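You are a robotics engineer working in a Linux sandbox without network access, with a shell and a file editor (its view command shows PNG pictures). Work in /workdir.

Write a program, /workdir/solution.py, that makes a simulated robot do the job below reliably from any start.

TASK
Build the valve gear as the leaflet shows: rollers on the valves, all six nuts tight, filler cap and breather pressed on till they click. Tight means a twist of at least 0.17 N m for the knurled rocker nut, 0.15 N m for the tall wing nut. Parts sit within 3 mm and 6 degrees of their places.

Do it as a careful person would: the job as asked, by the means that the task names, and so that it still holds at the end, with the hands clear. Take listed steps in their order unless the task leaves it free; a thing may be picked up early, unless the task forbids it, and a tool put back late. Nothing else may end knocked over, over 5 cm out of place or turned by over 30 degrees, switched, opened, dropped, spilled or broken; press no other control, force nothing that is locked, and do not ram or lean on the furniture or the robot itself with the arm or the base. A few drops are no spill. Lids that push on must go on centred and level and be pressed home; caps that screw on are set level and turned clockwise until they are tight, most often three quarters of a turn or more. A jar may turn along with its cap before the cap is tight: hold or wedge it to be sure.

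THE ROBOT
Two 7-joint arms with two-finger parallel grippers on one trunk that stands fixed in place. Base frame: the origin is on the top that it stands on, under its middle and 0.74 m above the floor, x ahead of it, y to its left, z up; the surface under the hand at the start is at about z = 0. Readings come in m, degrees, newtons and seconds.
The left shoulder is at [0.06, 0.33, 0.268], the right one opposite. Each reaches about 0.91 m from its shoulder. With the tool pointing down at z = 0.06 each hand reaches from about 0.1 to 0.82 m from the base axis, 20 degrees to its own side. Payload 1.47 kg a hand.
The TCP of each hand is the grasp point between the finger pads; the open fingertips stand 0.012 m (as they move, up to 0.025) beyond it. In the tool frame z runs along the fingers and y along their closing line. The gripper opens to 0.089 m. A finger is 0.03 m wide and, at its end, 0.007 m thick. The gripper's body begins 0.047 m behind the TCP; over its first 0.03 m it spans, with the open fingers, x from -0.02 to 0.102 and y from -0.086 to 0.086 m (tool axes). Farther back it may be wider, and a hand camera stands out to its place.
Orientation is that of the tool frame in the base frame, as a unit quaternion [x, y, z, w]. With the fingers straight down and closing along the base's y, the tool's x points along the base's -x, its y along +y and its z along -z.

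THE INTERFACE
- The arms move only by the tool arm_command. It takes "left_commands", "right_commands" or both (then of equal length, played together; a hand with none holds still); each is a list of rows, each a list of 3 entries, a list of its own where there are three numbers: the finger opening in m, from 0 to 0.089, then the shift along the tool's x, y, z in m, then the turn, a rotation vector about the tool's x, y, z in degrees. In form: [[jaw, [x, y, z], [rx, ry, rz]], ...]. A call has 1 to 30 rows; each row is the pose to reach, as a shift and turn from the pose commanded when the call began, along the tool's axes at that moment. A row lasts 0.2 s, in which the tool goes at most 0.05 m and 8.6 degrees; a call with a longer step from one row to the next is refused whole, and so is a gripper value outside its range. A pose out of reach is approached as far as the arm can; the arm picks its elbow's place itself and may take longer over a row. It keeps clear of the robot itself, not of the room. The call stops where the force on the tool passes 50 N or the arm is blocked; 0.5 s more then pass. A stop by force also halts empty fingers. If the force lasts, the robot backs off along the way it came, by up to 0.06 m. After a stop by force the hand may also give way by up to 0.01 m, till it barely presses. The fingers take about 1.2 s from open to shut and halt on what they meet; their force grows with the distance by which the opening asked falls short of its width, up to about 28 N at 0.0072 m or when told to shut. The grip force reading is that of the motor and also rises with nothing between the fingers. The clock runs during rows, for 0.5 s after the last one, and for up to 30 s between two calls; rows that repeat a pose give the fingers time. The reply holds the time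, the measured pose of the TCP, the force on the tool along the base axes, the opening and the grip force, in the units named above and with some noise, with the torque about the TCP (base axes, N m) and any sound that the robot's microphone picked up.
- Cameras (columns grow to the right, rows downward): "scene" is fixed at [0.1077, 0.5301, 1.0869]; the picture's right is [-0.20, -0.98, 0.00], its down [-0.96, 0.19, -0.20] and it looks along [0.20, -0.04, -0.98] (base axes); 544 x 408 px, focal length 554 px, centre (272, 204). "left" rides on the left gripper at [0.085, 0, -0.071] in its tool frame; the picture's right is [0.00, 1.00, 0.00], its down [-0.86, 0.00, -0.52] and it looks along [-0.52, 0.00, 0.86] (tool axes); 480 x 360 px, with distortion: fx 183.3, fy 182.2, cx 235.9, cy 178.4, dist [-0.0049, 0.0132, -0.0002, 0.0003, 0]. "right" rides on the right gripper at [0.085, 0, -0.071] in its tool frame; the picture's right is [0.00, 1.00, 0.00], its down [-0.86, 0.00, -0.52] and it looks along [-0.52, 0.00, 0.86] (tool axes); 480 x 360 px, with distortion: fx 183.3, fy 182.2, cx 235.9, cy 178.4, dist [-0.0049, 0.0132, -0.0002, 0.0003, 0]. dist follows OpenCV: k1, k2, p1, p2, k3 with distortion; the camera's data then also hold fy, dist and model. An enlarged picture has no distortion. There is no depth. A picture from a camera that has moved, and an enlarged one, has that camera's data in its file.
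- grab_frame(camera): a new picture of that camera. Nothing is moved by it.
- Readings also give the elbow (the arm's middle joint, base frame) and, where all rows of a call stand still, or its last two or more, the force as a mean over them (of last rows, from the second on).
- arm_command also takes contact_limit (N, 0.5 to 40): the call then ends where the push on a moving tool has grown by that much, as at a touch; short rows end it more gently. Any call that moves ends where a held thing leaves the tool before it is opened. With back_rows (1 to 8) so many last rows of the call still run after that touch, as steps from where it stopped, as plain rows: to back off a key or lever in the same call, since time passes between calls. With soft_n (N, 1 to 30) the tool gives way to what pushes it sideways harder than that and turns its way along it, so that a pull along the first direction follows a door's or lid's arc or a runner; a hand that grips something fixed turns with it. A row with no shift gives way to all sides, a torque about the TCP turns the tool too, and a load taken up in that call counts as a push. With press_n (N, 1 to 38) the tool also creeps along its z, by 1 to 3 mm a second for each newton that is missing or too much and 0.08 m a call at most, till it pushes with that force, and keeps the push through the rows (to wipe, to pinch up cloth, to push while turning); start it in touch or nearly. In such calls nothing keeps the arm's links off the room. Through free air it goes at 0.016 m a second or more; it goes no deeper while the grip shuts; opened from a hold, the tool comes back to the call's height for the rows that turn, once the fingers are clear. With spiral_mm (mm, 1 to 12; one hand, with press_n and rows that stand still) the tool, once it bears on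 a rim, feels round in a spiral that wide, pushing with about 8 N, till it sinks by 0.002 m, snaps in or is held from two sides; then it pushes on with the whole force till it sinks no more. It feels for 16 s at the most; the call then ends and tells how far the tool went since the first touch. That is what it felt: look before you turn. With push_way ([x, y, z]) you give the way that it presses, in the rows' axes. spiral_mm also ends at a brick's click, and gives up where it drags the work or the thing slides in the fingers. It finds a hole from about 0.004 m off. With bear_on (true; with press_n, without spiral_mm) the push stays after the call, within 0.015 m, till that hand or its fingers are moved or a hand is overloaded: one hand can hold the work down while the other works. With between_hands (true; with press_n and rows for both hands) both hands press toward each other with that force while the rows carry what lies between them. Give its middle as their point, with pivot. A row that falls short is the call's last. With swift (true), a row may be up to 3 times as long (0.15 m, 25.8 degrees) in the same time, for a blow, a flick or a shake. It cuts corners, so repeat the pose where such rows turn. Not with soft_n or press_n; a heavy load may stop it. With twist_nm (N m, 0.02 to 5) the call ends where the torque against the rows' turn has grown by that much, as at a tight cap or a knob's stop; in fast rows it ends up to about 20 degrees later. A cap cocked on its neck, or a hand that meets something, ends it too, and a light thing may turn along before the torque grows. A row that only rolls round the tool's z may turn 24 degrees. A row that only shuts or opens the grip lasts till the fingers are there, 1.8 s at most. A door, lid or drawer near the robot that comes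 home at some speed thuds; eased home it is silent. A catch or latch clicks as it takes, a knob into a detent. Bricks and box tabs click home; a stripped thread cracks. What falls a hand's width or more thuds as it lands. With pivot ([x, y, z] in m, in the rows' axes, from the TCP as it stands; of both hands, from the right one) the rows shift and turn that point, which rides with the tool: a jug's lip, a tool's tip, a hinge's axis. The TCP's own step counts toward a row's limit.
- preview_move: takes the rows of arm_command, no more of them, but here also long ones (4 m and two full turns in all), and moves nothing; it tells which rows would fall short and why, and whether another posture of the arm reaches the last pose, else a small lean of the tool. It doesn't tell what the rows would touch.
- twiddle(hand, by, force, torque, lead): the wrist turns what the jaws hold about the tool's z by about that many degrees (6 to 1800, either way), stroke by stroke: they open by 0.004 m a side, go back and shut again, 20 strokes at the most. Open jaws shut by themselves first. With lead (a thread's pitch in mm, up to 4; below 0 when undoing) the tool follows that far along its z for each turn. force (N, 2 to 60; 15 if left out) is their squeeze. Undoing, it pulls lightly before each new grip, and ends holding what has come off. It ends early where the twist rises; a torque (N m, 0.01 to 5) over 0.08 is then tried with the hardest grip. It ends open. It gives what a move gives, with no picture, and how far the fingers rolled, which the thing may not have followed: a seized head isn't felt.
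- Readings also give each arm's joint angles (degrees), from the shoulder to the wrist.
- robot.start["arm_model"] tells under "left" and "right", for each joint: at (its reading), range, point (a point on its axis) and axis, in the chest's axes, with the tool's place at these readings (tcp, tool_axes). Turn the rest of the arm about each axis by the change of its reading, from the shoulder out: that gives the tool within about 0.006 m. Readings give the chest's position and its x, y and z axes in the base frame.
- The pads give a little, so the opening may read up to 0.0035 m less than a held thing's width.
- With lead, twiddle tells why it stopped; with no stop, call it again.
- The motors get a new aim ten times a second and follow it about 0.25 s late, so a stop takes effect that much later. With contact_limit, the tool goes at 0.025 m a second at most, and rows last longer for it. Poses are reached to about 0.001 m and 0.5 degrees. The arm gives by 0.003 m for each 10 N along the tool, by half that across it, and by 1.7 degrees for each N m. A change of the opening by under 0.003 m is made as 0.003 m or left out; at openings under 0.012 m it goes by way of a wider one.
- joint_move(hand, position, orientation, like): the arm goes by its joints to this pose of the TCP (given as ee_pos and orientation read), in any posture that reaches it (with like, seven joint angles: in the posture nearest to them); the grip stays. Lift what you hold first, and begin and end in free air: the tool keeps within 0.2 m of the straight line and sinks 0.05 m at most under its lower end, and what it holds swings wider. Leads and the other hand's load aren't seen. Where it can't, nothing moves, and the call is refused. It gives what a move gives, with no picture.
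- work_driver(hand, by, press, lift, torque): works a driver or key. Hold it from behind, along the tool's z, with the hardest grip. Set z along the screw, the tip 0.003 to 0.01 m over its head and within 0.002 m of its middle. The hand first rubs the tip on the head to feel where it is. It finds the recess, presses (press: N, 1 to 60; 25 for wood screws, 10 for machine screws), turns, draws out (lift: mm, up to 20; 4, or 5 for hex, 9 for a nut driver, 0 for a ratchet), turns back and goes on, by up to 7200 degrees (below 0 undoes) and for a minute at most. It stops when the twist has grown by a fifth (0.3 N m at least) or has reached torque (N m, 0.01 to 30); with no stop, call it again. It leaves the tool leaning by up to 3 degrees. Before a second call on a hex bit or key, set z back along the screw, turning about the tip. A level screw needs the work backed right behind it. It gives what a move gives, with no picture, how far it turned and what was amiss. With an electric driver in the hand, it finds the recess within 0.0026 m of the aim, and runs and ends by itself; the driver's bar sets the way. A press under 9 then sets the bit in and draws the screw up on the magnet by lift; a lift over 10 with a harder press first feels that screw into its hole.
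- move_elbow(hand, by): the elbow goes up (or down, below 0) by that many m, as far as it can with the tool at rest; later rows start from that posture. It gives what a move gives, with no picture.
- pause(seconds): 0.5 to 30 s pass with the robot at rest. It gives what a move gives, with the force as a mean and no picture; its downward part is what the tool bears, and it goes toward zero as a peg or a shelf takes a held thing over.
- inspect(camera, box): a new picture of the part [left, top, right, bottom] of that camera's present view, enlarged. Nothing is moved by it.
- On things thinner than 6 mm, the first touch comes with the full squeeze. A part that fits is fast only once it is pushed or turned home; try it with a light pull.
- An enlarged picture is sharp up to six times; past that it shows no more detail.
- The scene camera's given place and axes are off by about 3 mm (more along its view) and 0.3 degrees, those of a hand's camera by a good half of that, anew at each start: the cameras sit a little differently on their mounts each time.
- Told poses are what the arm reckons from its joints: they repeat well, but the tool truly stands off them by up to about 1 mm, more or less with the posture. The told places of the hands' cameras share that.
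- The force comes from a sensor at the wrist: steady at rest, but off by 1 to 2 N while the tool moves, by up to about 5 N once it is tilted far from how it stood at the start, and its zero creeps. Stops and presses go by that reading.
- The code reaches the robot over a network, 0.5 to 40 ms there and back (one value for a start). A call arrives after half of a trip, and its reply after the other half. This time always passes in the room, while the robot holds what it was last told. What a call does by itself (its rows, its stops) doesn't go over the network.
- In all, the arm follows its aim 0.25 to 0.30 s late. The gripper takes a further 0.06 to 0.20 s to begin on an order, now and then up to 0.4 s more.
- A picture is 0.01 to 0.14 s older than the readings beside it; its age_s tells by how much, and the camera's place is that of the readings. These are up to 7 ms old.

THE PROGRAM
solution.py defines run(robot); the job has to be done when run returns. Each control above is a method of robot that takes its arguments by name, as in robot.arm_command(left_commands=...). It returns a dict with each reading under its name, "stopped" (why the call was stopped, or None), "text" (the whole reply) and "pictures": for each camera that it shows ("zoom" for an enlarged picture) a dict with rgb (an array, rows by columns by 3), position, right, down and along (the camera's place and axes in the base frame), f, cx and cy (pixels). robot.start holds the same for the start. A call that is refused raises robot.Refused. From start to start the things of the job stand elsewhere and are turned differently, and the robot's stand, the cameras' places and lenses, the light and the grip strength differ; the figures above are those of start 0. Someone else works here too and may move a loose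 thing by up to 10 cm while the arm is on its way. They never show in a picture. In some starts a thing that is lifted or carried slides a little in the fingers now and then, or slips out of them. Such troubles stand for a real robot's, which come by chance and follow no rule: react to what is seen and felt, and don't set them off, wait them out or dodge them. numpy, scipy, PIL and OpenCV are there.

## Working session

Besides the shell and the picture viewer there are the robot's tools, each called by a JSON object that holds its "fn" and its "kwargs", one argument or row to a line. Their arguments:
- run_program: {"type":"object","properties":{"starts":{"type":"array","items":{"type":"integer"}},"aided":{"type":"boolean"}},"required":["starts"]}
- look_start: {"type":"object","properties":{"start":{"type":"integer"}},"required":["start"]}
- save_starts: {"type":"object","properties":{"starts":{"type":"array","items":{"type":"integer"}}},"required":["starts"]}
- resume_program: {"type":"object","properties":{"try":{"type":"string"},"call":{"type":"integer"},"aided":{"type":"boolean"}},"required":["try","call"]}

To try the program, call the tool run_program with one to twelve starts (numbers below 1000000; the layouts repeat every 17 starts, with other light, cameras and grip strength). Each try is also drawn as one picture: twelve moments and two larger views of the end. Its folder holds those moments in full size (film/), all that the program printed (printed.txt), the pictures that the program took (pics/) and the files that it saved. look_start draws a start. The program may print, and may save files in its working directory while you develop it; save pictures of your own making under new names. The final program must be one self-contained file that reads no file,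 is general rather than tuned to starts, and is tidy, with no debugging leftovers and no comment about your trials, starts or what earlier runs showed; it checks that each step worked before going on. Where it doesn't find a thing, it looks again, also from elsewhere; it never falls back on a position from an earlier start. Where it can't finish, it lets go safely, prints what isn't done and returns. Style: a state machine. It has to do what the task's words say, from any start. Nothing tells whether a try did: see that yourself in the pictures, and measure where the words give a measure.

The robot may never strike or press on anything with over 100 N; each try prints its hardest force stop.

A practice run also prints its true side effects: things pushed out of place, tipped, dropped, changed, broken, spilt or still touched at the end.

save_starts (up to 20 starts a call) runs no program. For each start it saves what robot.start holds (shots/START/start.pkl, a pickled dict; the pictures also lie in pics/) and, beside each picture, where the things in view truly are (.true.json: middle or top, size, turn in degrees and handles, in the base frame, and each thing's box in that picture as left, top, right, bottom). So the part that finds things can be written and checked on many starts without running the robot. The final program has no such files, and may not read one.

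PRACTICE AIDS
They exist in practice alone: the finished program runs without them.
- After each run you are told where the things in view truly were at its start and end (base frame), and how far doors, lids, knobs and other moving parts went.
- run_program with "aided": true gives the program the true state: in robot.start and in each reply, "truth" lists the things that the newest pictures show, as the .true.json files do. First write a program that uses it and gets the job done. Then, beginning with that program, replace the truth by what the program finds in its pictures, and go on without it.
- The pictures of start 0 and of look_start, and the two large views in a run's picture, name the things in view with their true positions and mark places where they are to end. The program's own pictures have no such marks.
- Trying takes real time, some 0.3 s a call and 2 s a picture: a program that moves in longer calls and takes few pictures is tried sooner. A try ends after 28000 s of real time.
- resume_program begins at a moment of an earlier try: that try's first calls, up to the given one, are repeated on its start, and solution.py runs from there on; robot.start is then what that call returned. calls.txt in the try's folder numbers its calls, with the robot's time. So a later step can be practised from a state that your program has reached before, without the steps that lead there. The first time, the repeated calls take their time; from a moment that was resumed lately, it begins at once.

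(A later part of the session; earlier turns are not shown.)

```bash
cd /workdir; cat dev/src/50_arm.py dev/src/55_moves.py
```

```text
# ---------------------------------------------------------------- the arm's postures

class Trouble(Exception):
    """A step did not work; the state machine decides what to do about it."""


TOOL_SPHERES = np.array([(0, 0, 5, 25), (0, 30, -25, 25), (0, -30, -25, 25), (5, 30, -70, 35), (5, -30, -70, 35),
                         (-35, 0, -105, 30), (85, 0, -75, 25), (0, 0, -130, 45), (0, 0, -190, 42),
                         (0, 0, -250, 45)]) * MM
FOOT_GUARD = np.array([(x, side * y, z, distance) for side in (-1, 1) for x, y, z, distance in (
    (0, 30, -40, 101), (0, 60, -80, 90), (85, 0, -80, 86), (-40, 0, -80, 85), (0, 60, 0, 69), (40, 60, 0, 51),
    (-40, 60, 0, 48))]) * MM  # points of the tool frame, and how far the arm keeps them from its own foot's axis
DETOURS = np.vstack([[(0, shoulder, 0, elbow, 0, 0, 0) for shoulder, elbow in ((0, 0), (-15, -20), (10, -25), (-25, -45))],
                     np.random.default_rng(0).normal(0, (20, 20, 30, 25, 20, 20, 0), (60, 7))])  # joint angles added midway
ASIDES = [(swing, -back, 0, back / 2, 0, 0, 0) for swing in (0, -45, 45, -90) for back in (0, 35)]  # where else to flip


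def effort(posture, others, bend=0):
    """What it takes to go from a posture to each of the others. Flipping the wrist over takes more, and so does
    ending with it bent against the sign of bend."""
    flip = (others[:, 5] * posture[5] < 0) * (1.0 if posture[5] > 0 else 0.2)
    return np.linalg.norm(others - posture, axis=1) / 500 + flip + 2.5 * (others[:, 5] * bend < 0)


class Chain:
    """One arm's joints. Postures are rows of seven angles."""

    def __init__(self, start, side):
        model = start["arm_model"][side]
        chest = pose(start["chest position"], np.array(start["chest axes"]).T)
        self.at, (self.low, self.high) = np.array(model["at"]), np.array(model["range"]).T
        self.points, self.axes = carry(chest, model["point"]), unit(np.array(model["axis"]) @ chest[:3, :3].T)
        self.tool = chest @ pose(model["tcp"], Rotation.from_matrix(np.array(model["tool_axes"]).T).as_matrix())
        self.foot = self.points[0] * (1, 1, 0)
        self.wall = shift(10.0)  # the wall behind the bench, across its own x; far off till the station is found

    def frames(self, q):
        """The tool's poses, and a point on each joint's axis and that axis."""
        T, points, axes = np.tile(np.eye(4), (len(q), 1, 1)), [], []
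        for point, axis, turned in zip(self.points, self.axes, np.radians(q - self.at).T):
            points.append(T[:, :3, :3] @ point + T[:, :3, 3])
            axes.append(T[:, :3, :3] @ axis)
            K = np.cross(np.eye(3), axis)
            step = np.tile(np.eye(4), (len(q), 1, 1))
            step[:, :3, :3] += np.multiply.outer(np.sin(turned), K) + np.multiply.outer(1 - np.cos(turned), K @ K)
            step[:, :3, 3] = point - step[:, :3, :3] @ point
            T = T @ step
        return T @ self.tool, np.stack(points, 1), np.stack(axes, 1)

    def solve(self, targets, seeds, rounds=30):
        """Postures that reach the targets, found from the seeds by least steps, and which of them do."""
        q = np.clip(seeds, self.low + 1, self.high - 1)
        targets, error = np.broadcast_to(targets, (len(q), 4, 4)), np.ones((len(q), 6))
        for _ in range(rounds):
            i = np.nonzero(np.abs(error).max(1) > 1e-4)[0]
            if not len(i):
                break
            T, points, axes = self.frames(q[i])
            turned = Rotation.from_matrix(targets[i, :3, :3] @ T[:, :3, :3].transpose(0, 2, 1)).as_rotvec()
            error[i] = np.hstack([targets[i, :3, 3] - T[:, :3, 3], 0.25 * turned])
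            J = np.concatenate([np.cross(axes, T[:, None, :3, 3] - points), 0.25 * axes], 2)
            for _ in range(2):
                square = J.transpose(0, 2, 1) @ J + 2e-5 * np.eye(6)
                step = np.degrees(J @ np.linalg.solve(square, error[i, :, None]))[..., 0]
                at_end = ((q[i] >= self.high - 1) & (step > 0)) | ((q[i] <= self.low + 1) & (step < 0))
                J = J * ~at_end[..., None]
            step *= np.minimum(1, 25 / (np.abs(step).max(1, keepdims=True) + 1e-9))
            q[i] = np.clip(q[i] + step, self.low + 1, self.high - 1)
        return q, np.abs(error).max(1) < 5e-4

    def seeds(self, target):
        """Postures to start from: the elbow swung to either side, the wrist plain or flipped."""
        dx, dy, _ = carry(target, (0, 0, -0.25)) - self.foot
        way, heading = self.axes[0, 2], np.degrees(np.arctan2(dy, dx))
        q = np.array([(way * heading + swing, -25, -swing, 130, roll, bend, 0) for swing in (0, -35, 35, -70, 70)
                      for roll, bend in ((0, 70), (-160, -65), (160, -65))], float)
        T, _, axes = self.frames(q)
        own_x, own_z = T[:, :3, 0], axes[:, 6]
        q[:, 6] = np.degrees(np.arctan2(np.cross(own_x, target[:3, 0])[:, None] @ own_z[..., None],
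                                        (own_x @ target[:3, 0])[:, None, None]))[:, 0, 0]
        return q

    def off_foot(self, tools):
        """For each tool pose, how much farther the hand is from the arm's own foot than it has to be."""
        points = carry_all(tools, FOOT_GUARD[:, :3]) - self.foot
        points[..., 2] = np.maximum(0, points[..., 2] - 0.25)
        return (np.linalg.norm(points, axis=2) - FOOT_GUARD[:, 3]).min(1)

    def room(self, q):
        """The least gap between the hand or forearm and the arm's own foot and upper arm, the mast, the other
        arm's foot, the bench and the wall."""
        T, points, _ = self.frames(q)
        shoulder, elbow, wrist = points[:, 1], points[:, 3], points[:, 5]
        forearm = np.stack([wrist + share * (elbow - wrist) for share in (0, 0.3, 0.65)], 1)
        balls = np.concatenate([carry_all(T, TOOL_SPHERES[:, :3]), forearm], 1)
        radii = np.append(TOOL_SPHERES[:, 3], (0.055, 0.05, 0.05))
        gaps = [(balls[..., 2] - radii)[:, -5:].min(1), self.off_foot(T),
                (-carry(inverse(self.wall), balls)[..., 0] - radii).min(1)]
        foot, mast, mirror = np.tile(self.foot, (len(q), 1)), np.zeros((len(q), 3)), (1, -1, 1)
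        for a, b, radius, upto in ((foot, shoulder, 0.052, -1), (shoulder, shoulder, 0.08, -1), (shoulder, elbow, 0.06, -2),
                                   (mast, mast + Z, 0.06, None), (foot * mirror, shoulder * mirror, 0.11, None)):
            line, v = (b - a)[:, None], balls - a[:, None]
            t = np.clip((v * line).sum(2) / ((line ** 2).sum(2) + 1e-9), 0, 1)
            gaps.append((np.linalg.norm(v - t[..., None] * line, axis=2) - radii - radius)[:, :upto].min(1))
        return np.min(gaps, 0)

    def strain(self, q):
        """How awkward each posture is: 0 is easy, above 3 is barely usable."""
        slack, wrist = np.minimum(q - self.low, self.high - q), self.frames(q)[1][:, 5] - self.foot
        behind_mast = ramp(np.degrees(np.arctan2(wrist[:, 1], wrist[:, 0])) * np.sign(self.foot[1]), -85, -110)
        room = self.room(q)
        return (np.maximum(0, 1 - slack / 18) ** 2 @ (3, 1.5, 1.5, 1.5, 1.5, 1.5, 4.5)
                + np.maximum(0, 1 - room / 0.035) ** 2 * 2 + ramp(room, 0.015, 0.0)
                + np.maximum(0, 1 - np.abs(q[:, 5]) / 20) + np.maximum(0, 1 - q[:, 3] / 45) ** 2 * 3
                + (q[:, 2] / 120) ** 2 + 0.5 * (q[:, 5] < 0) + 1.2 * behind_mast)

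    def postures(self, paths, near, bend=0):
        """For each path (a few tool poses), the posture at its first pose from which all are easiest, and its strain."""
        paths = np.array(paths)
        seeds = np.array([np.vstack([self.seeds(path[0]), near]) for path in paths])
        count, q, first, strain = seeds.shape[1], seeds.reshape(-1, 7), None, 0
        for targets in paths.transpose(1, 0, 2, 3):
            q, reached = self.solve(np.repeat(targets, count, 0), q)
            first = q if first is None else first
            strain = np.maximum(strain, np.where(reached, self.strain(q), np.inf))
        best = (strain + effort(near, first, bend)).reshape(-1, count).argmin(1) + count * np.arange(len(paths))
        return first[best], strain[best]

    def ways(self, first, last):
        """Yields ways from posture to posture that keep off the robot: straight, or by a detour that stays high.
        A way is a list of legs; to flip over, the wrist first rolls and then bends, where there is room for that."""
        least = min(0.01, *self.room(np.array([first, last]))) - 0.005
        wave, routes = np.sin(np.linspace(0, np.pi, 25))[:, None], [[first, last]]

        def is_free(way):
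            heights = self.frames(way)[0][:, 2, 3]
            return (0.15 < heights.min() and heights.max() < 0.65 and ((way > self.low) & (way < self.high)).all()
                    and self.room(way).min() > least)

        if first[5] * last[5] < 0:
            bent = min(first, last, key=lambda q: q[5]) + ASIDES
            flips = [(np.where(np.arange(7) == 5, 30, q), q)[::1 if first[5] > 0 else -1] for q in bent]
            routes = [[first, *flip, last] for flip in flips if is_free(np.linspace(*flip, 25))]
        for detour, route in itertools.product(DETOURS, routes):
            legs = [np.linspace(a, b, 25) + wave * detour * (len(route) == 2 or min(a[5], b[5]) > 0)
                    for a, b in zip(route, route[1:]) if span(a, b) > 0]
            if legs and is_free(np.vstack(legs)):
                yield legs


# ---------------------------------------------------------------- moving and looking

def between(start, end, fraction):
    turned = spin(fraction * spin_of(end @ inverse(start)))
    return pose(start[:3, 3] + fraction * (end[:3, 3] - start[:3, 3]), turned @ start[:3, :3])


def line(start, end, step=0.04, degrees=7.5):
    """Tool poses from start to end, a row apart, with a gentle start and stop."""
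    count = int(np.ceil(max(span(end[:3, 3], start[:3, 3]) / step, span(spin_of(end @ inverse(start))) / degrees, 1)))
    return [between(start, end, f) for f in (np.append(np.arange(count) + 0.5, count) / count if count > 1 else [1.0])]


def raised(T, height):
    return shift(z=max(0.0, height - T[2, 3])) @ T


def swung(a, b):
    """The least rotation that takes direction a to direction b."""
    axis = np.cross(a, b)
    return pose(axes=spin(unit(axis if span(axis) > 1e-9 else np.cross(a, (0.3, 0.5, 0.8))) * angle(a, b)))


def stops_on(poses, at):
    """Where to stop next on a way through poses, the best first: as far on as the way is fairly straight."""
    gone = np.cumsum([0] + [span(a[:3, 3], b[:3, 3]) for a, b in zip(poses, poses[1:])])
    return sorted(range(len(poses) - 1, at, -2), key=lambda i: abs(gone[i] - gone[at] - 0.3))


class Arm:
    """One arm with its gripper and camera."""

    def __init__(self, robot, side, bench):
        self.robot, self.side, self.bench = robot, side, bench
        self.chain, self.mount = Chain(robot.start, side), pose()
        self.lens = robot.start["pictures"][side]
        self.load = self.hold = self.held_width = None  # the part in the fingers, its pose in the tool frame, its width
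        self.sounds = ""
        self.read(robot.start)
        self.aim, self.opening = self.T, min(self.width, WIDEST)  # what was last commanded

    def read(self, reply):
        side = self.side
        self.T = pose(reply[side + "_ee_pos"], Rotation.from_quat(reply[side + "_orientation"]).as_matrix())
        self.q = np.array(reply[side + "_joint angles"])
        self.width, self.force = reply[side + "_width"], np.array(reply[side + "_wrist_force"])
        self.reply, self.torque = reply, np.array(reply[side + "_torque"])
        self.sounds += str(reply.get("heard") or "")
        if self.load:
            self.load.T = self.T @ self.hold

    def call(self, control, aim=None, **arguments):
        """Calls a control that moves the arm, and keeps track of the commanded pose, which rows start from."""
        try:
            self.read(getattr(self.robot, control)(**arguments))
        except self.robot.Refused as refusal:
            raise Trouble(f"{control} was refused: {refusal}") from refusal
        followed = aim is not None and not self.reply["stopped"] and self.off(aim) < 0.003
        self.aim = between(aim, self.T, 0.25) if followed else self.T
        return self.reply

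    def rows(self, rows, **options):
        """Plays rows of (opening, shift, turn) given in the tool's present axes."""
        opening, step, turned = rows[-1]
        commands = [[float(jaw), [float(v) for v in a], [float(v) for v in b]] for jaw, a, b in rows]
        self.call("arm_command", self.aim @ pose(step, spin(turned)), **{self.side + "_commands": commands}, **options)
        self.opening = opening
        trace(self, rows, options)  #DBG
        return self.reply

    def follow(self, poses, opening=None, **options):
        opening = self.opening if opening is None else opening
        while True:
            count = 1
            while count < min(30, len(poses)) and span(spin_of(inverse(self.aim) @ poses[count])) < 165:
                count += 1
            steps, poses = [inverse(self.aim) @ T for T in poses[:count]], poses[count:]
            reply = self.rows([(opening, step[:3, 3], spin_of(step)) for step in steps], **options)
            if reply["stopped"] or not poses or self.off(poses[0]) > 0.06:
                return reply
            poses = line(self.aim, poses[0]) + poses[1:]

    def off(self, T):
        """How far the tool is from T, a degree counting as 2 mm."""
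        return max(span(self.T[:3, 3], T[:3, 3]), 2 * MM * span(spin_of(inverse(self.T) @ T)))

    def arrive(self, T):
        if self.reply["stopped"] or self.off(T) > 0.02:
            raise Trouble(f"the arm fell short by {self.off(T):.3f} m: {self.reply['stopped']}")

    def go(self, T, opening=None, step=0.04):
        self.follow(line(self.aim, T, step) + [T], opening)
        self.arrive(T)

    def feel(self, T, limit, step=0.002):
        """Goes slowly towards T and tells whether a touch stopped it."""
        return bool(self.follow(line(self.aim, T, step, 2) + [T], contact_limit=limit)["stopped"])

    def reaches(self, T, opening):
        """Whether the robot itself finds a posture for T that keeps clear of its own body."""
        step = inverse(self.aim) @ T
        row = [opening, step[:3, 3].tolist(), spin_of(step).tolist()]
        text = self.robot.preview_move(**{self.side + "_commands": [row]})["text"]
        if "short by" in text: say('  preview', show(T), text[:400].replace('\n', ' | '))  #DBG
        return "short by" not in text or ("another posture" in text and "no clear" not in text)

    def jaw(self, opening):
        return self.rows([(opening, (0, 0, 0), (0, 0, 0))] * 2)

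    def push(self, force, turns=(0,) * 5, **options):
        """Presses straight down, standing still or turning about the vertical."""
        down = -self.T[2, :3]
        return self.rows([(self.opening, (0, 0, 0), a * down) for a in turns], press_n=force, push_way=down.tolist(),
                         **options)

    def body(self, opening=None):
        """The gripper and its load in the tool frame."""
        solids = gripper(round(max(self.width, opening or 0) / MM))
        return solids + self.load.shape.solids.at(self.hold) if self.load else solids

    def is_clear(self, poses, body, obstacles):
        """Whether the hand keeps off all things on this way; over its two ends it may pass closer."""
        ends = [(T[:2, 3], min(obstacles.gap(body.at(T)) - MM, 0.005)) for T in (poses[0], poses[-1])]
        return all(obstacles.gap(body.at(T)) >= min([0.015] + [gap + 0.15 * span(T[:2, 3], at) for at, gap in ends])
                   for T in poses[1:-1])

    def strain_along(self, poses):
        """The worst strain on the way if the joints follow these poses by least steps, and the last posture."""
        way = [self.q]
        for T in poses:
            q, reached = self.chain.solve(T, way[-1][None], 6)
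            if not reached[0]:
                return np.inf, self.q
            way.append(q[0])
        return self.chain.strain(np.array(way[1:])).max(), way[-1]

    @property
    def bend(self):
        """The sign of the wrist's bend if that is to be kept, else 0: flipping over would swing a load wide."""
        return np.sign(self.q[5]) if self.load else 0

    def travel(self, T, then=(), opening=None, bend=0):
        """Goes through free air to T, in a posture from which the poses in then can be reached as well."""
        body, obstacles, bend = self.body(opening), self.bench.obstacles(self.load), bend or self.bend
        (posture,), (strain,) = self.chain.postures([[T, *then]], self.q, bend)
        if strain > HARD:
            raise Trouble("no posture reaches there")
        allowed, start, awkward = max(strain, self.chain.strain(self.q[None])[0]) + 0.5, self.aim, []
        for height in (0, 0.1, 0.16, 0.22):
            corners = [start, raised(start, height), raised(T, height), T]
            legs = [(a, b) for a, b in zip(corners, corners[1:]) if not np.allclose(a, b)]
            way = [start] + [step for a, b in legs for step in line(a, b)]
            if len(way) < 26 and self.is_clear([start] + [s for a, b in legs for s in line(a, b, 0.015)], body, obstacles):
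                worst, q = self.strain_along(way + [s for a, b in zip((T, *then), then) for s in line(a, b)])
                if worst <= allowed and self.chain.strain(q[None])[0] <= strain + 0.5 and q[5] * posture[5] * abs(bend) >= 0:
                    if self.follow(way[1:] + [T], opening)["stopped"] or self.off(T) < 0.02:
                        return self.arrive(T)
                    awkward = []
                    break
                if worst < HARD:
                    awkward.append(way)
        if not self.swing(T, then, opening, bend, body, obstacles):
            if not awkward:
                raise Trouble("no clear way leads there")
            self.follow(awkward[0][1:] + [T], opening)
            self.arrive(T)

    def swing(self, T, then, opening, bend, body, obstacles):
        """Travels by the joints, well above the work, where straight moves would wind the arm up; false if it cannot."""
        ways = []
        for height, back in itertools.product((0.2, 0.27, 0.36), (0.0, 0.06, 0.11)):
            begin, end = (raised(P @ shift(z=-back * (P[2, 3] < height)), height) for P in (self.aim, T))
            rise, first = self.strain_along(line(self.aim, begin))
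            (last,), (strain,) = self.chain.postures([[end, T, *then]], first, bend)
            cost = max(rise, strain) + self.chain.strain(last[None])[0] + 0.2 * len(ways) + 4 * (last[5] * bend < 0)
            if cost == np.inf:
                continue
            for legs in itertools.islice(self.chain.ways(first, last), 8):
                poses = list(self.chain.frames(np.vstack(legs))[0])
                if self.is_clear(line(self.aim, begin) + poses + line(end, T), body, obstacles):
                    ways.append((cost, begin, legs))
                    break
            if ways and ways[-1][0] < 2:
                break
        if not ways:
            return False
        _, begin, legs = min(ways, key=lambda way: way[0])
        say('  swing', show(self.T), np.round(self.q), '->', show(T), np.round(legs[-1][-1]), len(legs))  #DBG
        if self.off(begin) > 0.01:
            self.follow(line(self.aim, begin))
        for joints in legs:
            self.follow_joints(joints)
        self.go(T, opening)
        return True

    def follow_joints(self, joints):
        """Goes through a row of postures, with stops that keep the tool to their way; by rows where that is refused."""
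        poses, at = self.chain.frames(joints)[0], 0
        while at < len(joints) - 1:
            stop = next((i for i in stops_on(poses, at)[:5] if self.joint_move(poses[i], joints[i])), None)
            if stop is None:
                stop = min(at + 3, len(joints) - 1)
                self.go(poses[stop])
            at = stop

    def joint_move(self, T, posture):
        """Goes by the joints to T; false if the robot refuses."""
        try:
            self.call("joint_move", hand=self.side, position=T[:3, 3].tolist(), like=posture.tolist(),
                      orientation=Rotation.from_matrix(T[:3, :3]).as_quat().tolist())
        except Trouble as trouble:
            open('trace.txt', 'a').write(f'refused {np.round(posture)} {show(T)} {trouble}\n')  #DBG
            return False
        trace(self, [], f'joint_move {np.round(posture)}')  #DBG
        self.arrive(T)
        return True

    def picture(self, points=None, margin=0.0):
        """A picture from where the camera is, enlarged to hold the points with a margin round them."""
        if points is None:
            reply = self.robot.grab_frame(camera=self.side)
        else:
            whole = Picture(self.lens, self.T, self.width, self.mount)
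            whole.T = self.T @ CAMERA
            pixels = np.clip(whole.project(points), 0, whole.size)
            half = (pixels.max(0) - pixels.min(0)) / 2 + margin * whole.scale(np.mean(points, 0))
            half = np.array([4, 3]) * int(np.clip(np.ceil(max(half / (4, 3))), 10, whole.size[1] // 6))
            middle = np.clip(np.round((pixels.max(0) + pixels.min(0)) / 2), half, whole.size - half)
            box = [int(v) for v in (*(middle - half), *(middle + half))]
            reply = self.robot.inspect(camera=self.side, box=box)
        data = reply["pictures"][self.side if points is None else "zoom"]
        picture = Picture(data, self.T, self.width, self.mount)
        note_picture(self, picture, reply)  #DBG
        return picture

    def look(self, points, distance, margin, unlike=(), yaw=None, opening=None, at=None):
        """Takes the camera to where it sees the points from above, but unlike from some earlier eyes; takes a picture."""
        middle, solids = points.mean(0), self.bench.solids(at)
        sights = [-Z] + [spin(Z * a) @ spin(Y * lean) @ -Z for lean in (18, 36) for a in range(0, 360, 45)]
        views = []
        for sight in sights:
            eye = middle - distance * sight
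            cost = abs(angle(sight, -Z) - 18 * isinstance(at, Part)) / 50 + 4 * solids.hide(points, eye).mean() + sum(
                2.5 * max(0.0, 1 - angle(sight, middle - earlier) / 33) for earlier in unlike)
            for heading in (yaw_of(self.T) if yaw is None else yaw) + np.arange(0, 360, 45):
                R = swung(-Z, sight) @ tool_down(heading, 12)
                T = pose(eye - carry(R, CAMERA[:3, 3])) @ R
                turned = span(spin_of(T @ inverse(self.T))) if yaw is None else 2 * abs(wrap(heading - yaw))
                views.append((cost + turned / 200 + angle(T[:3, 2], -Z) / 100, T))
        views = sorted(views, key=lambda view: view[0])[:70]
        postures, strains = self.chain.postures([[T] for _, T in views], self.q)
        body, obstacles, tries = self.body(opening), self.bench.obstacles(self.load), 0
        for i in np.argsort([cost for cost, _ in views] + 0.7 * strains + effort(self.q, postures)):
            if strains[i] < 2.5 and tries < 4 and obstacles.gap(body.at(views[i][1])) > 0.018:
                try:
                    self.travel(views[i][1], opening=opening)
                    return self.picture(points, margin)
                except Trouble as trouble:
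                    say('view failed', trouble)  #DBG
                    tries += 1
        raise Trouble("the camera cannot be brought there")


HARD = 4.0
```

```bash
cd /workdir; cat dev/src/60_plan.py
```

```text
# ---------------------------------------------------------------- choosing how to take a part and put it down

STEEPEST = 58  # how far the tool may lean
MARGINS = ((6, 3, 0.0), (4, 1, 0.4), (2, 0, 1.0))  # the gaps (mm) inside and outside the open fingers, and their cost
OFFSETS = np.array([0, -4, 4, -8, 8, -12, 12, -18, 18, -27, 27, -34, 34]) * MM  # along a grip, from its middle
PITCHES = np.array([tool_down(0, pitch) for pitch in np.arange(0, 360, 11.25)])


@dataclass
class Stance:
    """A pose of the tool at a part, the opening with which the fingers come or go, and how awkward it all is.
    For taking a part: also the tool's pose in the part's frame, the width there, and whether it suits the seat."""
    T: np.ndarray
    opening: float
    cost: float
    G: np.ndarray = None
    width: float = 0.0
    to_seat: bool = False
    bend: int = 0  # -1 if it is best taken with the wrist flipped


def lean_of(tools):
    return np.degrees(np.arccos(np.clip(-tools[..., 2, 2], -1, 1)))


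def lifted(tools, heights):
    """Tool poses raised at right angles to their closing lines, so that what is between the pads stays there."""
    up = unit(Z - tools[..., 2:3, 1] * tools[..., :3, 1])
    tools = tools.copy()
    tools[..., :3, 3] += up * np.expand_dims(heights / up[..., 2], -1)
    return tools


def corners(shape, T):
    low, high = shape.cloud.min(0), shape.cloud.max(0)
    return carry(T, list(itertools.product(*zip(low, high))))


def likenesses(kind, T):
    """All poses in which a part stands as it does at T."""
    return [centred(kind.shape, T @ twin @ turned, carry(T, kind.shape.centre))
            for twin in (UPRIGHT, *kind.twins) for turned in (ALL_ROUND if kind.spins else [UPRIGHT])]


def tidied(kind, T):
    """The same pose with the part's z as high as its twins allow and, if it is round, its y level."""
    T = max((centred(kind.shape, T @ twin, carry(T, kind.shape.centre)) for twin in (UPRIGHT, *kind.twins)),
            key=lambda twin: round(twin[2, 2], 3))
    return T @ turn(Z, np.degrees(np.arctan2(-T[2, 1], -T[2, 0]))) if kind.is_round and abs(T[2, 2]) < 0.999 else T


def nearest_likeness(kind, target, T):
    """The pose, of those in which a part stands as at target, to which it turns least from T."""
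    twins = [centred(kind.shape, target @ twin, carry(target, kind.shape.centre)) for twin in (UPRIGHT, *kind.twins)]
    if kind.spins:
        twins = [pose(twin[:3, 3], swung(T[:3, 2], twin[:3, 2])[:3, :3] @ T[:3, :3]) for twin in twins]
    return min(twins, key=lambda twin: span(spin_of(twin @ inverse(T))))


def sits(kind, T, seat):
    """Whether a part at T is in its place."""
    seat, centre = nearest_likeness(kind, seat, T), kind.shape.centre
    return span(carry(T, centre), carry(seat, centre)) < 0.003 and span(spin_of(T @ inverse(seat))) < 6


def is_on_stud(part, seat):
    """Whether a part is a nut that is on the stud of its seat already."""
    return seat is not None and part.kind.torque > 0 and span(part.T[:2, 3], seat[:2, 3]) < 0.003 and tilt_of(part.T) < 12


def lies_on(upper, lower):
    """Whether lifting the lower part would lift the upper one."""
    cloud = carry(upper.T, upper.shape.cloud)
    return any(lower.shape.solids.at(shift(z=z) @ lower.T).distance(cloud).min() < -2 * MM for z in (0.006, 0.014, 0.03))


@lru_cache(maxsize=None)
def faces(shape, grip, way):
    """Points between the two faces that a grip pinches, and points at which the part is wider than that."""
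    frame = pose(np.array(grip.middle) * MM) @ grip.ways[way]
    grid, across = carry(frame, box_of_shifts((50, 0, 50), 1)), frame[:3, 1] * MM
    within, beyond = ([shape.solids.distance(grid + side * (grip.width / 2 + more) * across) < 0 for side in (-1, 1)]
                      for more in (-0.15, 1.3))
    return grid[within[0] & within[1]], np.vstack([grid[beyond[0] | beyond[1]][::3], 10 * Z + 10])


def bite(tools, points, width):
    """For each tool pose, how far inside the pads' outline the innermost of the points lies."""
    x, z = (tools[:, :3, k] @ points.T - (tools[:, :3, k] * tools[:, :3, 3]).sum(1)[:, None] for k in (0, 2))
    return np.minimum(0.015 - np.abs(x), fingertip(width) - z).max(1)


def grasps(part, grip, way, skew, relief):
    """Yields, for each margin, the tool poses at which the pads pinch a part one way, as deep as the things round it
    allow; the same in the frame of the part, which shutting turns by skew; their costs; and the opening."""
    frame, width = part.T @ pose(np.array(grip.middle) * MM) @ grip.ways[way], grip.width * MM
    tools = frame @ PITCHES @ shift(z=grip.depth * MM - fingertip(width))
    tools = tools[lean_of(tools) < STEEPEST]
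    along = min(frame[:3, 0], frame[:3, 2], key=lambda axis: abs(axis[2]))
    pitch = np.degrees(np.arccos(np.minimum(1, np.abs(tools[:, :3, 2] @ frame[:3, :3]).max(1))))
    prior = (grip.cost + np.abs(OFFSETS)[:, None] / 0.015 + lean_of(tools) / 50 + pitch / 80 + abs(skew) / 12).ravel()
    pivots = frame[:3, 3] + np.outer(OFFSETS, along)
    turns = np.repeat([pose(pivot) @ turn(Z, skew) @ pose(-pivot) for pivot in pivots], len(tools), 0)
    nominal = np.concatenate([pose(offset * along) @ tools for offset in OFFSETS])
    pinched, wider = (carry(part.T, points) for points in faces(part.shape, grip, way))
    i = np.nonzero(bite(nominal, pinched, width) > 2 * MM)[0]
    for clearance, leeway, cost in MARGINS:
        opening = min(round(grip.width + 2 * clearance + 0.6 * abs(skew)), 88)
        points = gripper_points(opening, round(grip.width))
        rise = np.maximum(0, relief.rise(turns[i] @ nominal[i], points, leeway) + 0.8 * MM)
        tools = lifted(nominal[i], rise)
        depth, turned = bite(tools, pinched, width), turns[i] @ tools
        inmost = ((corners(part.shape, part.T) - tools[:, None, :3, 3]) @ tools[:, :3, 2:3]).min((1, 2))
        fine = (depth > 2 * MM) & (bite(tools, wider, width) < -MM) & (inmost > -0.04)
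        for height in (0.0, 0.006, 0.015):
            fine[fine] = relief.rise(lifted(turned[fine], height), points, leeway) < 0
        costs = prior[i] + cost + rise / 0.02 + 6 * np.maximum(0, 1 - depth / 0.007) ** 2
        if fine.any():
            yield turned[fine], inverse(part.T) @ tools[fine], costs[fine], opening * MM


def settlings(part, G, width):
    """The ways to let a part go over the bench, squarely or askew, for each tool pose G in the part's frame:
    their costs, the directions in the part's frame that then point up, and the heights of its centre."""
    shape, back, angles = part.shape, -G[:, :3, 2], np.radians(np.arange(0, 85, 12))[:, None]
    own = shape.solids.hulls().reshape(-1, 3) - shape.centre
    hand = carry_all(G, gripper(round(width / MM) + 12, round(width / MM)).hulls().reshape(-1, 3)) - shape.centre
    found, urge = [], 5 * (1 + part.moves)
    for rest, twin in itertools.product(part.kind.rests, (UPRIGHT, *part.kind.twins)):
        up = np.tile((rest @ twin)[2, :3], (len(G), 1))
        up = unit(back * (1, 1, 0) + 1e-6 * X) if part.kind.is_round and abs(rest[2, 2]) < 0.5 else up
        aside = unit(back - (back * up).sum(1)[:, None] * up + 1e-6 * np.roll(up, 1, 1))
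        ups = np.cos(angles) * up[:, None] + np.sin(angles) * aside[:, None]
        height, lean = -(ups @ own.T).min(2), np.degrees(np.arccos(np.clip((ups * back[:, None]).sum(2), -1, 1)))
        drop = np.maximum(0, 1.5 * MM - (ups @ hand.transpose(0, 2, 1)).min(2) - height)
        weight = height + 0.25 * height[:, :1] * np.cos(angles.T)  # how high its weight is, to be on the safe side
        may_topple = np.cumsum(np.diff(weight, append=0) < 0, 1) * angles.T > 0
        cost = (urge * (tilt_of(rest) / 90 + 3 * may_topple) + (np.degrees(angles.T) / 24) ** 2 + drop / 0.003
                + np.abs(height - height[:, :1]) / 0.008 + lean / 100 + 100 * (lean > STEEPEST + 8))
        found.append((cost, ups, height + drop))
    return [np.concatenate(arrays, 1) for arrays in zip(*found)]


def suits_seat(kind, grip, G):
    """Which tool poses in a part's frame leave the tool upright enough to fit the part, or square where it may not lean."""
    lean = np.min([lean_of(twin @ G) for twin in (UPRIGHT, *kind.twins)], 0)
    is_square = (lean < 1) & (np.linalg.norm(G[:, :2, 3] / MM - grip.middle[:2], axis=1) < 1)
    return (grip.cost < 1) & (lean < kind.slant if kind.slant else is_square)


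def easiest(arm, stances, path_of):
    """Yields the stances that the arm can take along a path of poses, the least awkward first."""
    waiting, ready = sorted(stances, key=lambda s: s.cost), []
    while waiting or ready:
        if ready and (not waiting or ready[0].cost < waiting[0].cost + 0.7):
            yield ready.pop(0)
            continue
        batch, waiting = waiting[:32], waiting[32:]
        postures, strains = arm.chain.postures([path_of(s.T) for s in batch], arm.q, arm.bend)
        for s, cost, q in zip(batch, 0.7 * strains + effort(arm.q, postures, arm.bend), postures):
            s.cost, s.bend = s.cost + cost, -int(q[5] < 0)
        ready = sorted(ready + [s for s, strain in zip(batch, strains) if strain < HARD], key=lambda s: s.cost)


def first_reached(arm, stances):
    return next((s for s in itertools.islice(stances, 40) if arm.reaches(s.T, s.opening)), None)


def like_failed(bench, tools):
    """The cost of tool poses for being like those that have not worked."""
    return sum(2 * np.maximum(0, 1 - np.linalg.norm((tools - failed) * (1, 1, 1, 10), axis=(1, 2)) / 0.6)
               for failed in bench.failed_tools)


def options(arm, part, relief, to_seat):
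    """For each way that the tool can point, the best stances for taking a part to its seat and to a free spot."""
    kind, best = part.kind, {}
    ways = [(grip, k) for grip in kind.grips for k, way in enumerate(grip.ways) if abs(part.T[2] @ way[:, 1]) < 0.5]
    skews = [0] if kind.is_round and abs(part.T[2, 2]) > 0.7 else [0, -15, 15, -30, 30]
    for (grip, way), skew in itertools.product(ways, skews):
        for tools, G, costs, opening in grasps(part, grip, way, skew, relief):
            costs += 2 * np.maximum(0, 1 - arm.chain.off_foot(tools) / 0.02) ** 2
            costs += like_failed(arm.bench, tools)
            routes = {True: costs + 100 * ~(suits_seat(kind, grip, G) & (to_seat and not skew)),
                      False: costs + 3 + settlings(part, G, grip.width * MM)[0].min(1)}
            for (direct, costs), i in itertools.product(routes.items(), range(len(tools))):
                key = (grip, direct, *np.round(tools[i, :3, :3], 2).ravel())
                if costs[i] < (best[key].cost if key in best else 100):
                    best[key] = Stance(tools[i], opening, costs[i], G[i], grip.width * MM, direct)
    return best.values()


def at_part(arm, part, seat):
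    """The best stance for taking a part: straight to its seat, if one is given, or else to a free spot; or None."""
    relief = Relief(arm.bench.solids(part))

    def serving(stances):
        for s in stances:
            there = at_seat(arm, part.kind, seat, s.G, s.width, relief) if s.to_seat else s
            if there:
                s.bend = there.bend
                yield s

    stances = options(arm, part, relief, seat is not None)
    return first_reached(arm, serving(easiest(arm, stances, lambda T: pick_path(part, seat, T))))


def pick_path(part, seat, tool):
    """The poses that taking a part leads the tool through; a nut that is on its stud is screwed on from there."""
    strokes = seat_path(part.kind, tool)[2:] if is_on_stud(part, seat) else []
    return [shift(z=0.03) @ lifted(tool, 0.015), tool, *strokes]


def seat_path(kind, tool):
    """The poses that fitting takes the tool through: over the work, down and, if it has to screw, round and up."""
    strokes = [tool @ turn(Z, a) for a in (60, 120, 180)] + [shift(z=0.03) @ tool @ HALF_TURN]
    return [shift(z=0.07) @ tool, tool] + (strokes if kind.torque else [])


def at_seat(arm, kind, seat, G, width, relief, slack=MM):
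    """The best stance for fitting a part that is held at G (the tool's pose in the part's frame), or None."""
    tools, stances = shift(z=kind.fall) @ np.array(likenesses(kind, seat)) @ G, {}
    for clearance, leeway, cost in ((2, 0, 0.9), (4, 0, 0.5), (2, 2, 0.4), (4, 2, 0.0)):
        opening = round(width / MM) + 2 * clearance
        rise = relief.rise(tools, gripper_points(opening, round(width / MM)), kind.leeway + leeway)
        costs = cost + np.maximum(0, rise) / MM
        for i in np.nonzero((rise < slack) & (lean_of(tools) < kind.slant + 4))[0]:
            if i not in stances or costs[i] < stances[i].cost:
                stances[i] = Stance(tools[i], opening * MM, costs[i])
    return next(easiest(arm, stances.values(), lambda T: seat_path(kind, T)), None)


def free_spots(bench, part):
    """Places on the bare bench and their costs: best near the part, with room round them and clear of the robot."""
    spots = carry(bench.station, box_of_shifts((200, 280, 0), 10)) * (1, 1, 0)
    solids = bench.solids(part)
    room = np.min([solids.distance(spots + height * Z) for height in (0.003, 0.06)], 0) - min(part.shape.reach, 0.05)
    to_part, to_foot, to_mast = (np.linalg.norm(spots - place, axis=1) for place in (part.centre, bench.feet[0], 0))
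    costs = (to_part / 0.4 + (np.maximum(0, 0.05 - room) / 0.04) ** 2 + np.maximum(0, 0.23 - to_foot) / 0.05
             + np.maximum(0, 0.22 - to_mast) / 0.05 + np.maximum(0, -spots[:, 1]) / 0.1)
    chosen, is_open = [], room > -0.01
    while len(chosen) < 24 and is_open.any():
        chosen.append(np.argmin(costs + 100 * ~is_open))
        is_open &= np.linalg.norm(spots - spots[chosen[-1]], axis=1) > 0.025
    return spots[chosen], costs[chosen]


def at_rest(arm):
    """The best stance for letting the part in the fingers go over a free spot, as near to upright as may be; or None."""
    part, G, width = arm.load, inverse(arm.hold), round(arm.held_width / MM)
    relief, (spots, spot_costs) = Relief(arm.bench.solids(part)), free_spots(arm.bench, part)
    (costs,), (ups,), (heights,) = settlings(part, G[None], arm.held_width)
    points, stances = np.hstack([gripper_points(width + 12, width), columns(carry(arm.hold, part.shape.cloud[::3]))]), []
    for k in np.argsort(costs)[:12]:
        turns = [centred(part.shape, turned @ swung(ups[k], Z), (heights[k] + MM) * Z) @ G for turned in ALL_ROUND[::2]]
        tools = np.concatenate([pose(spot) @ turns for spot in spots])
        total = costs[k] + np.repeat(spot_costs, len(turns)) + like_failed(arm.bench, tools)
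        stances += [Stance(tools[i], (width + 12) * MM, total[i]) for i in np.nonzero(relief.rise(tools, points, 8) < 0)[0]]
    return first_reached(arm, easiest(arm, stances, lambda T: [shift(z=0.06) @ T, T]))
```

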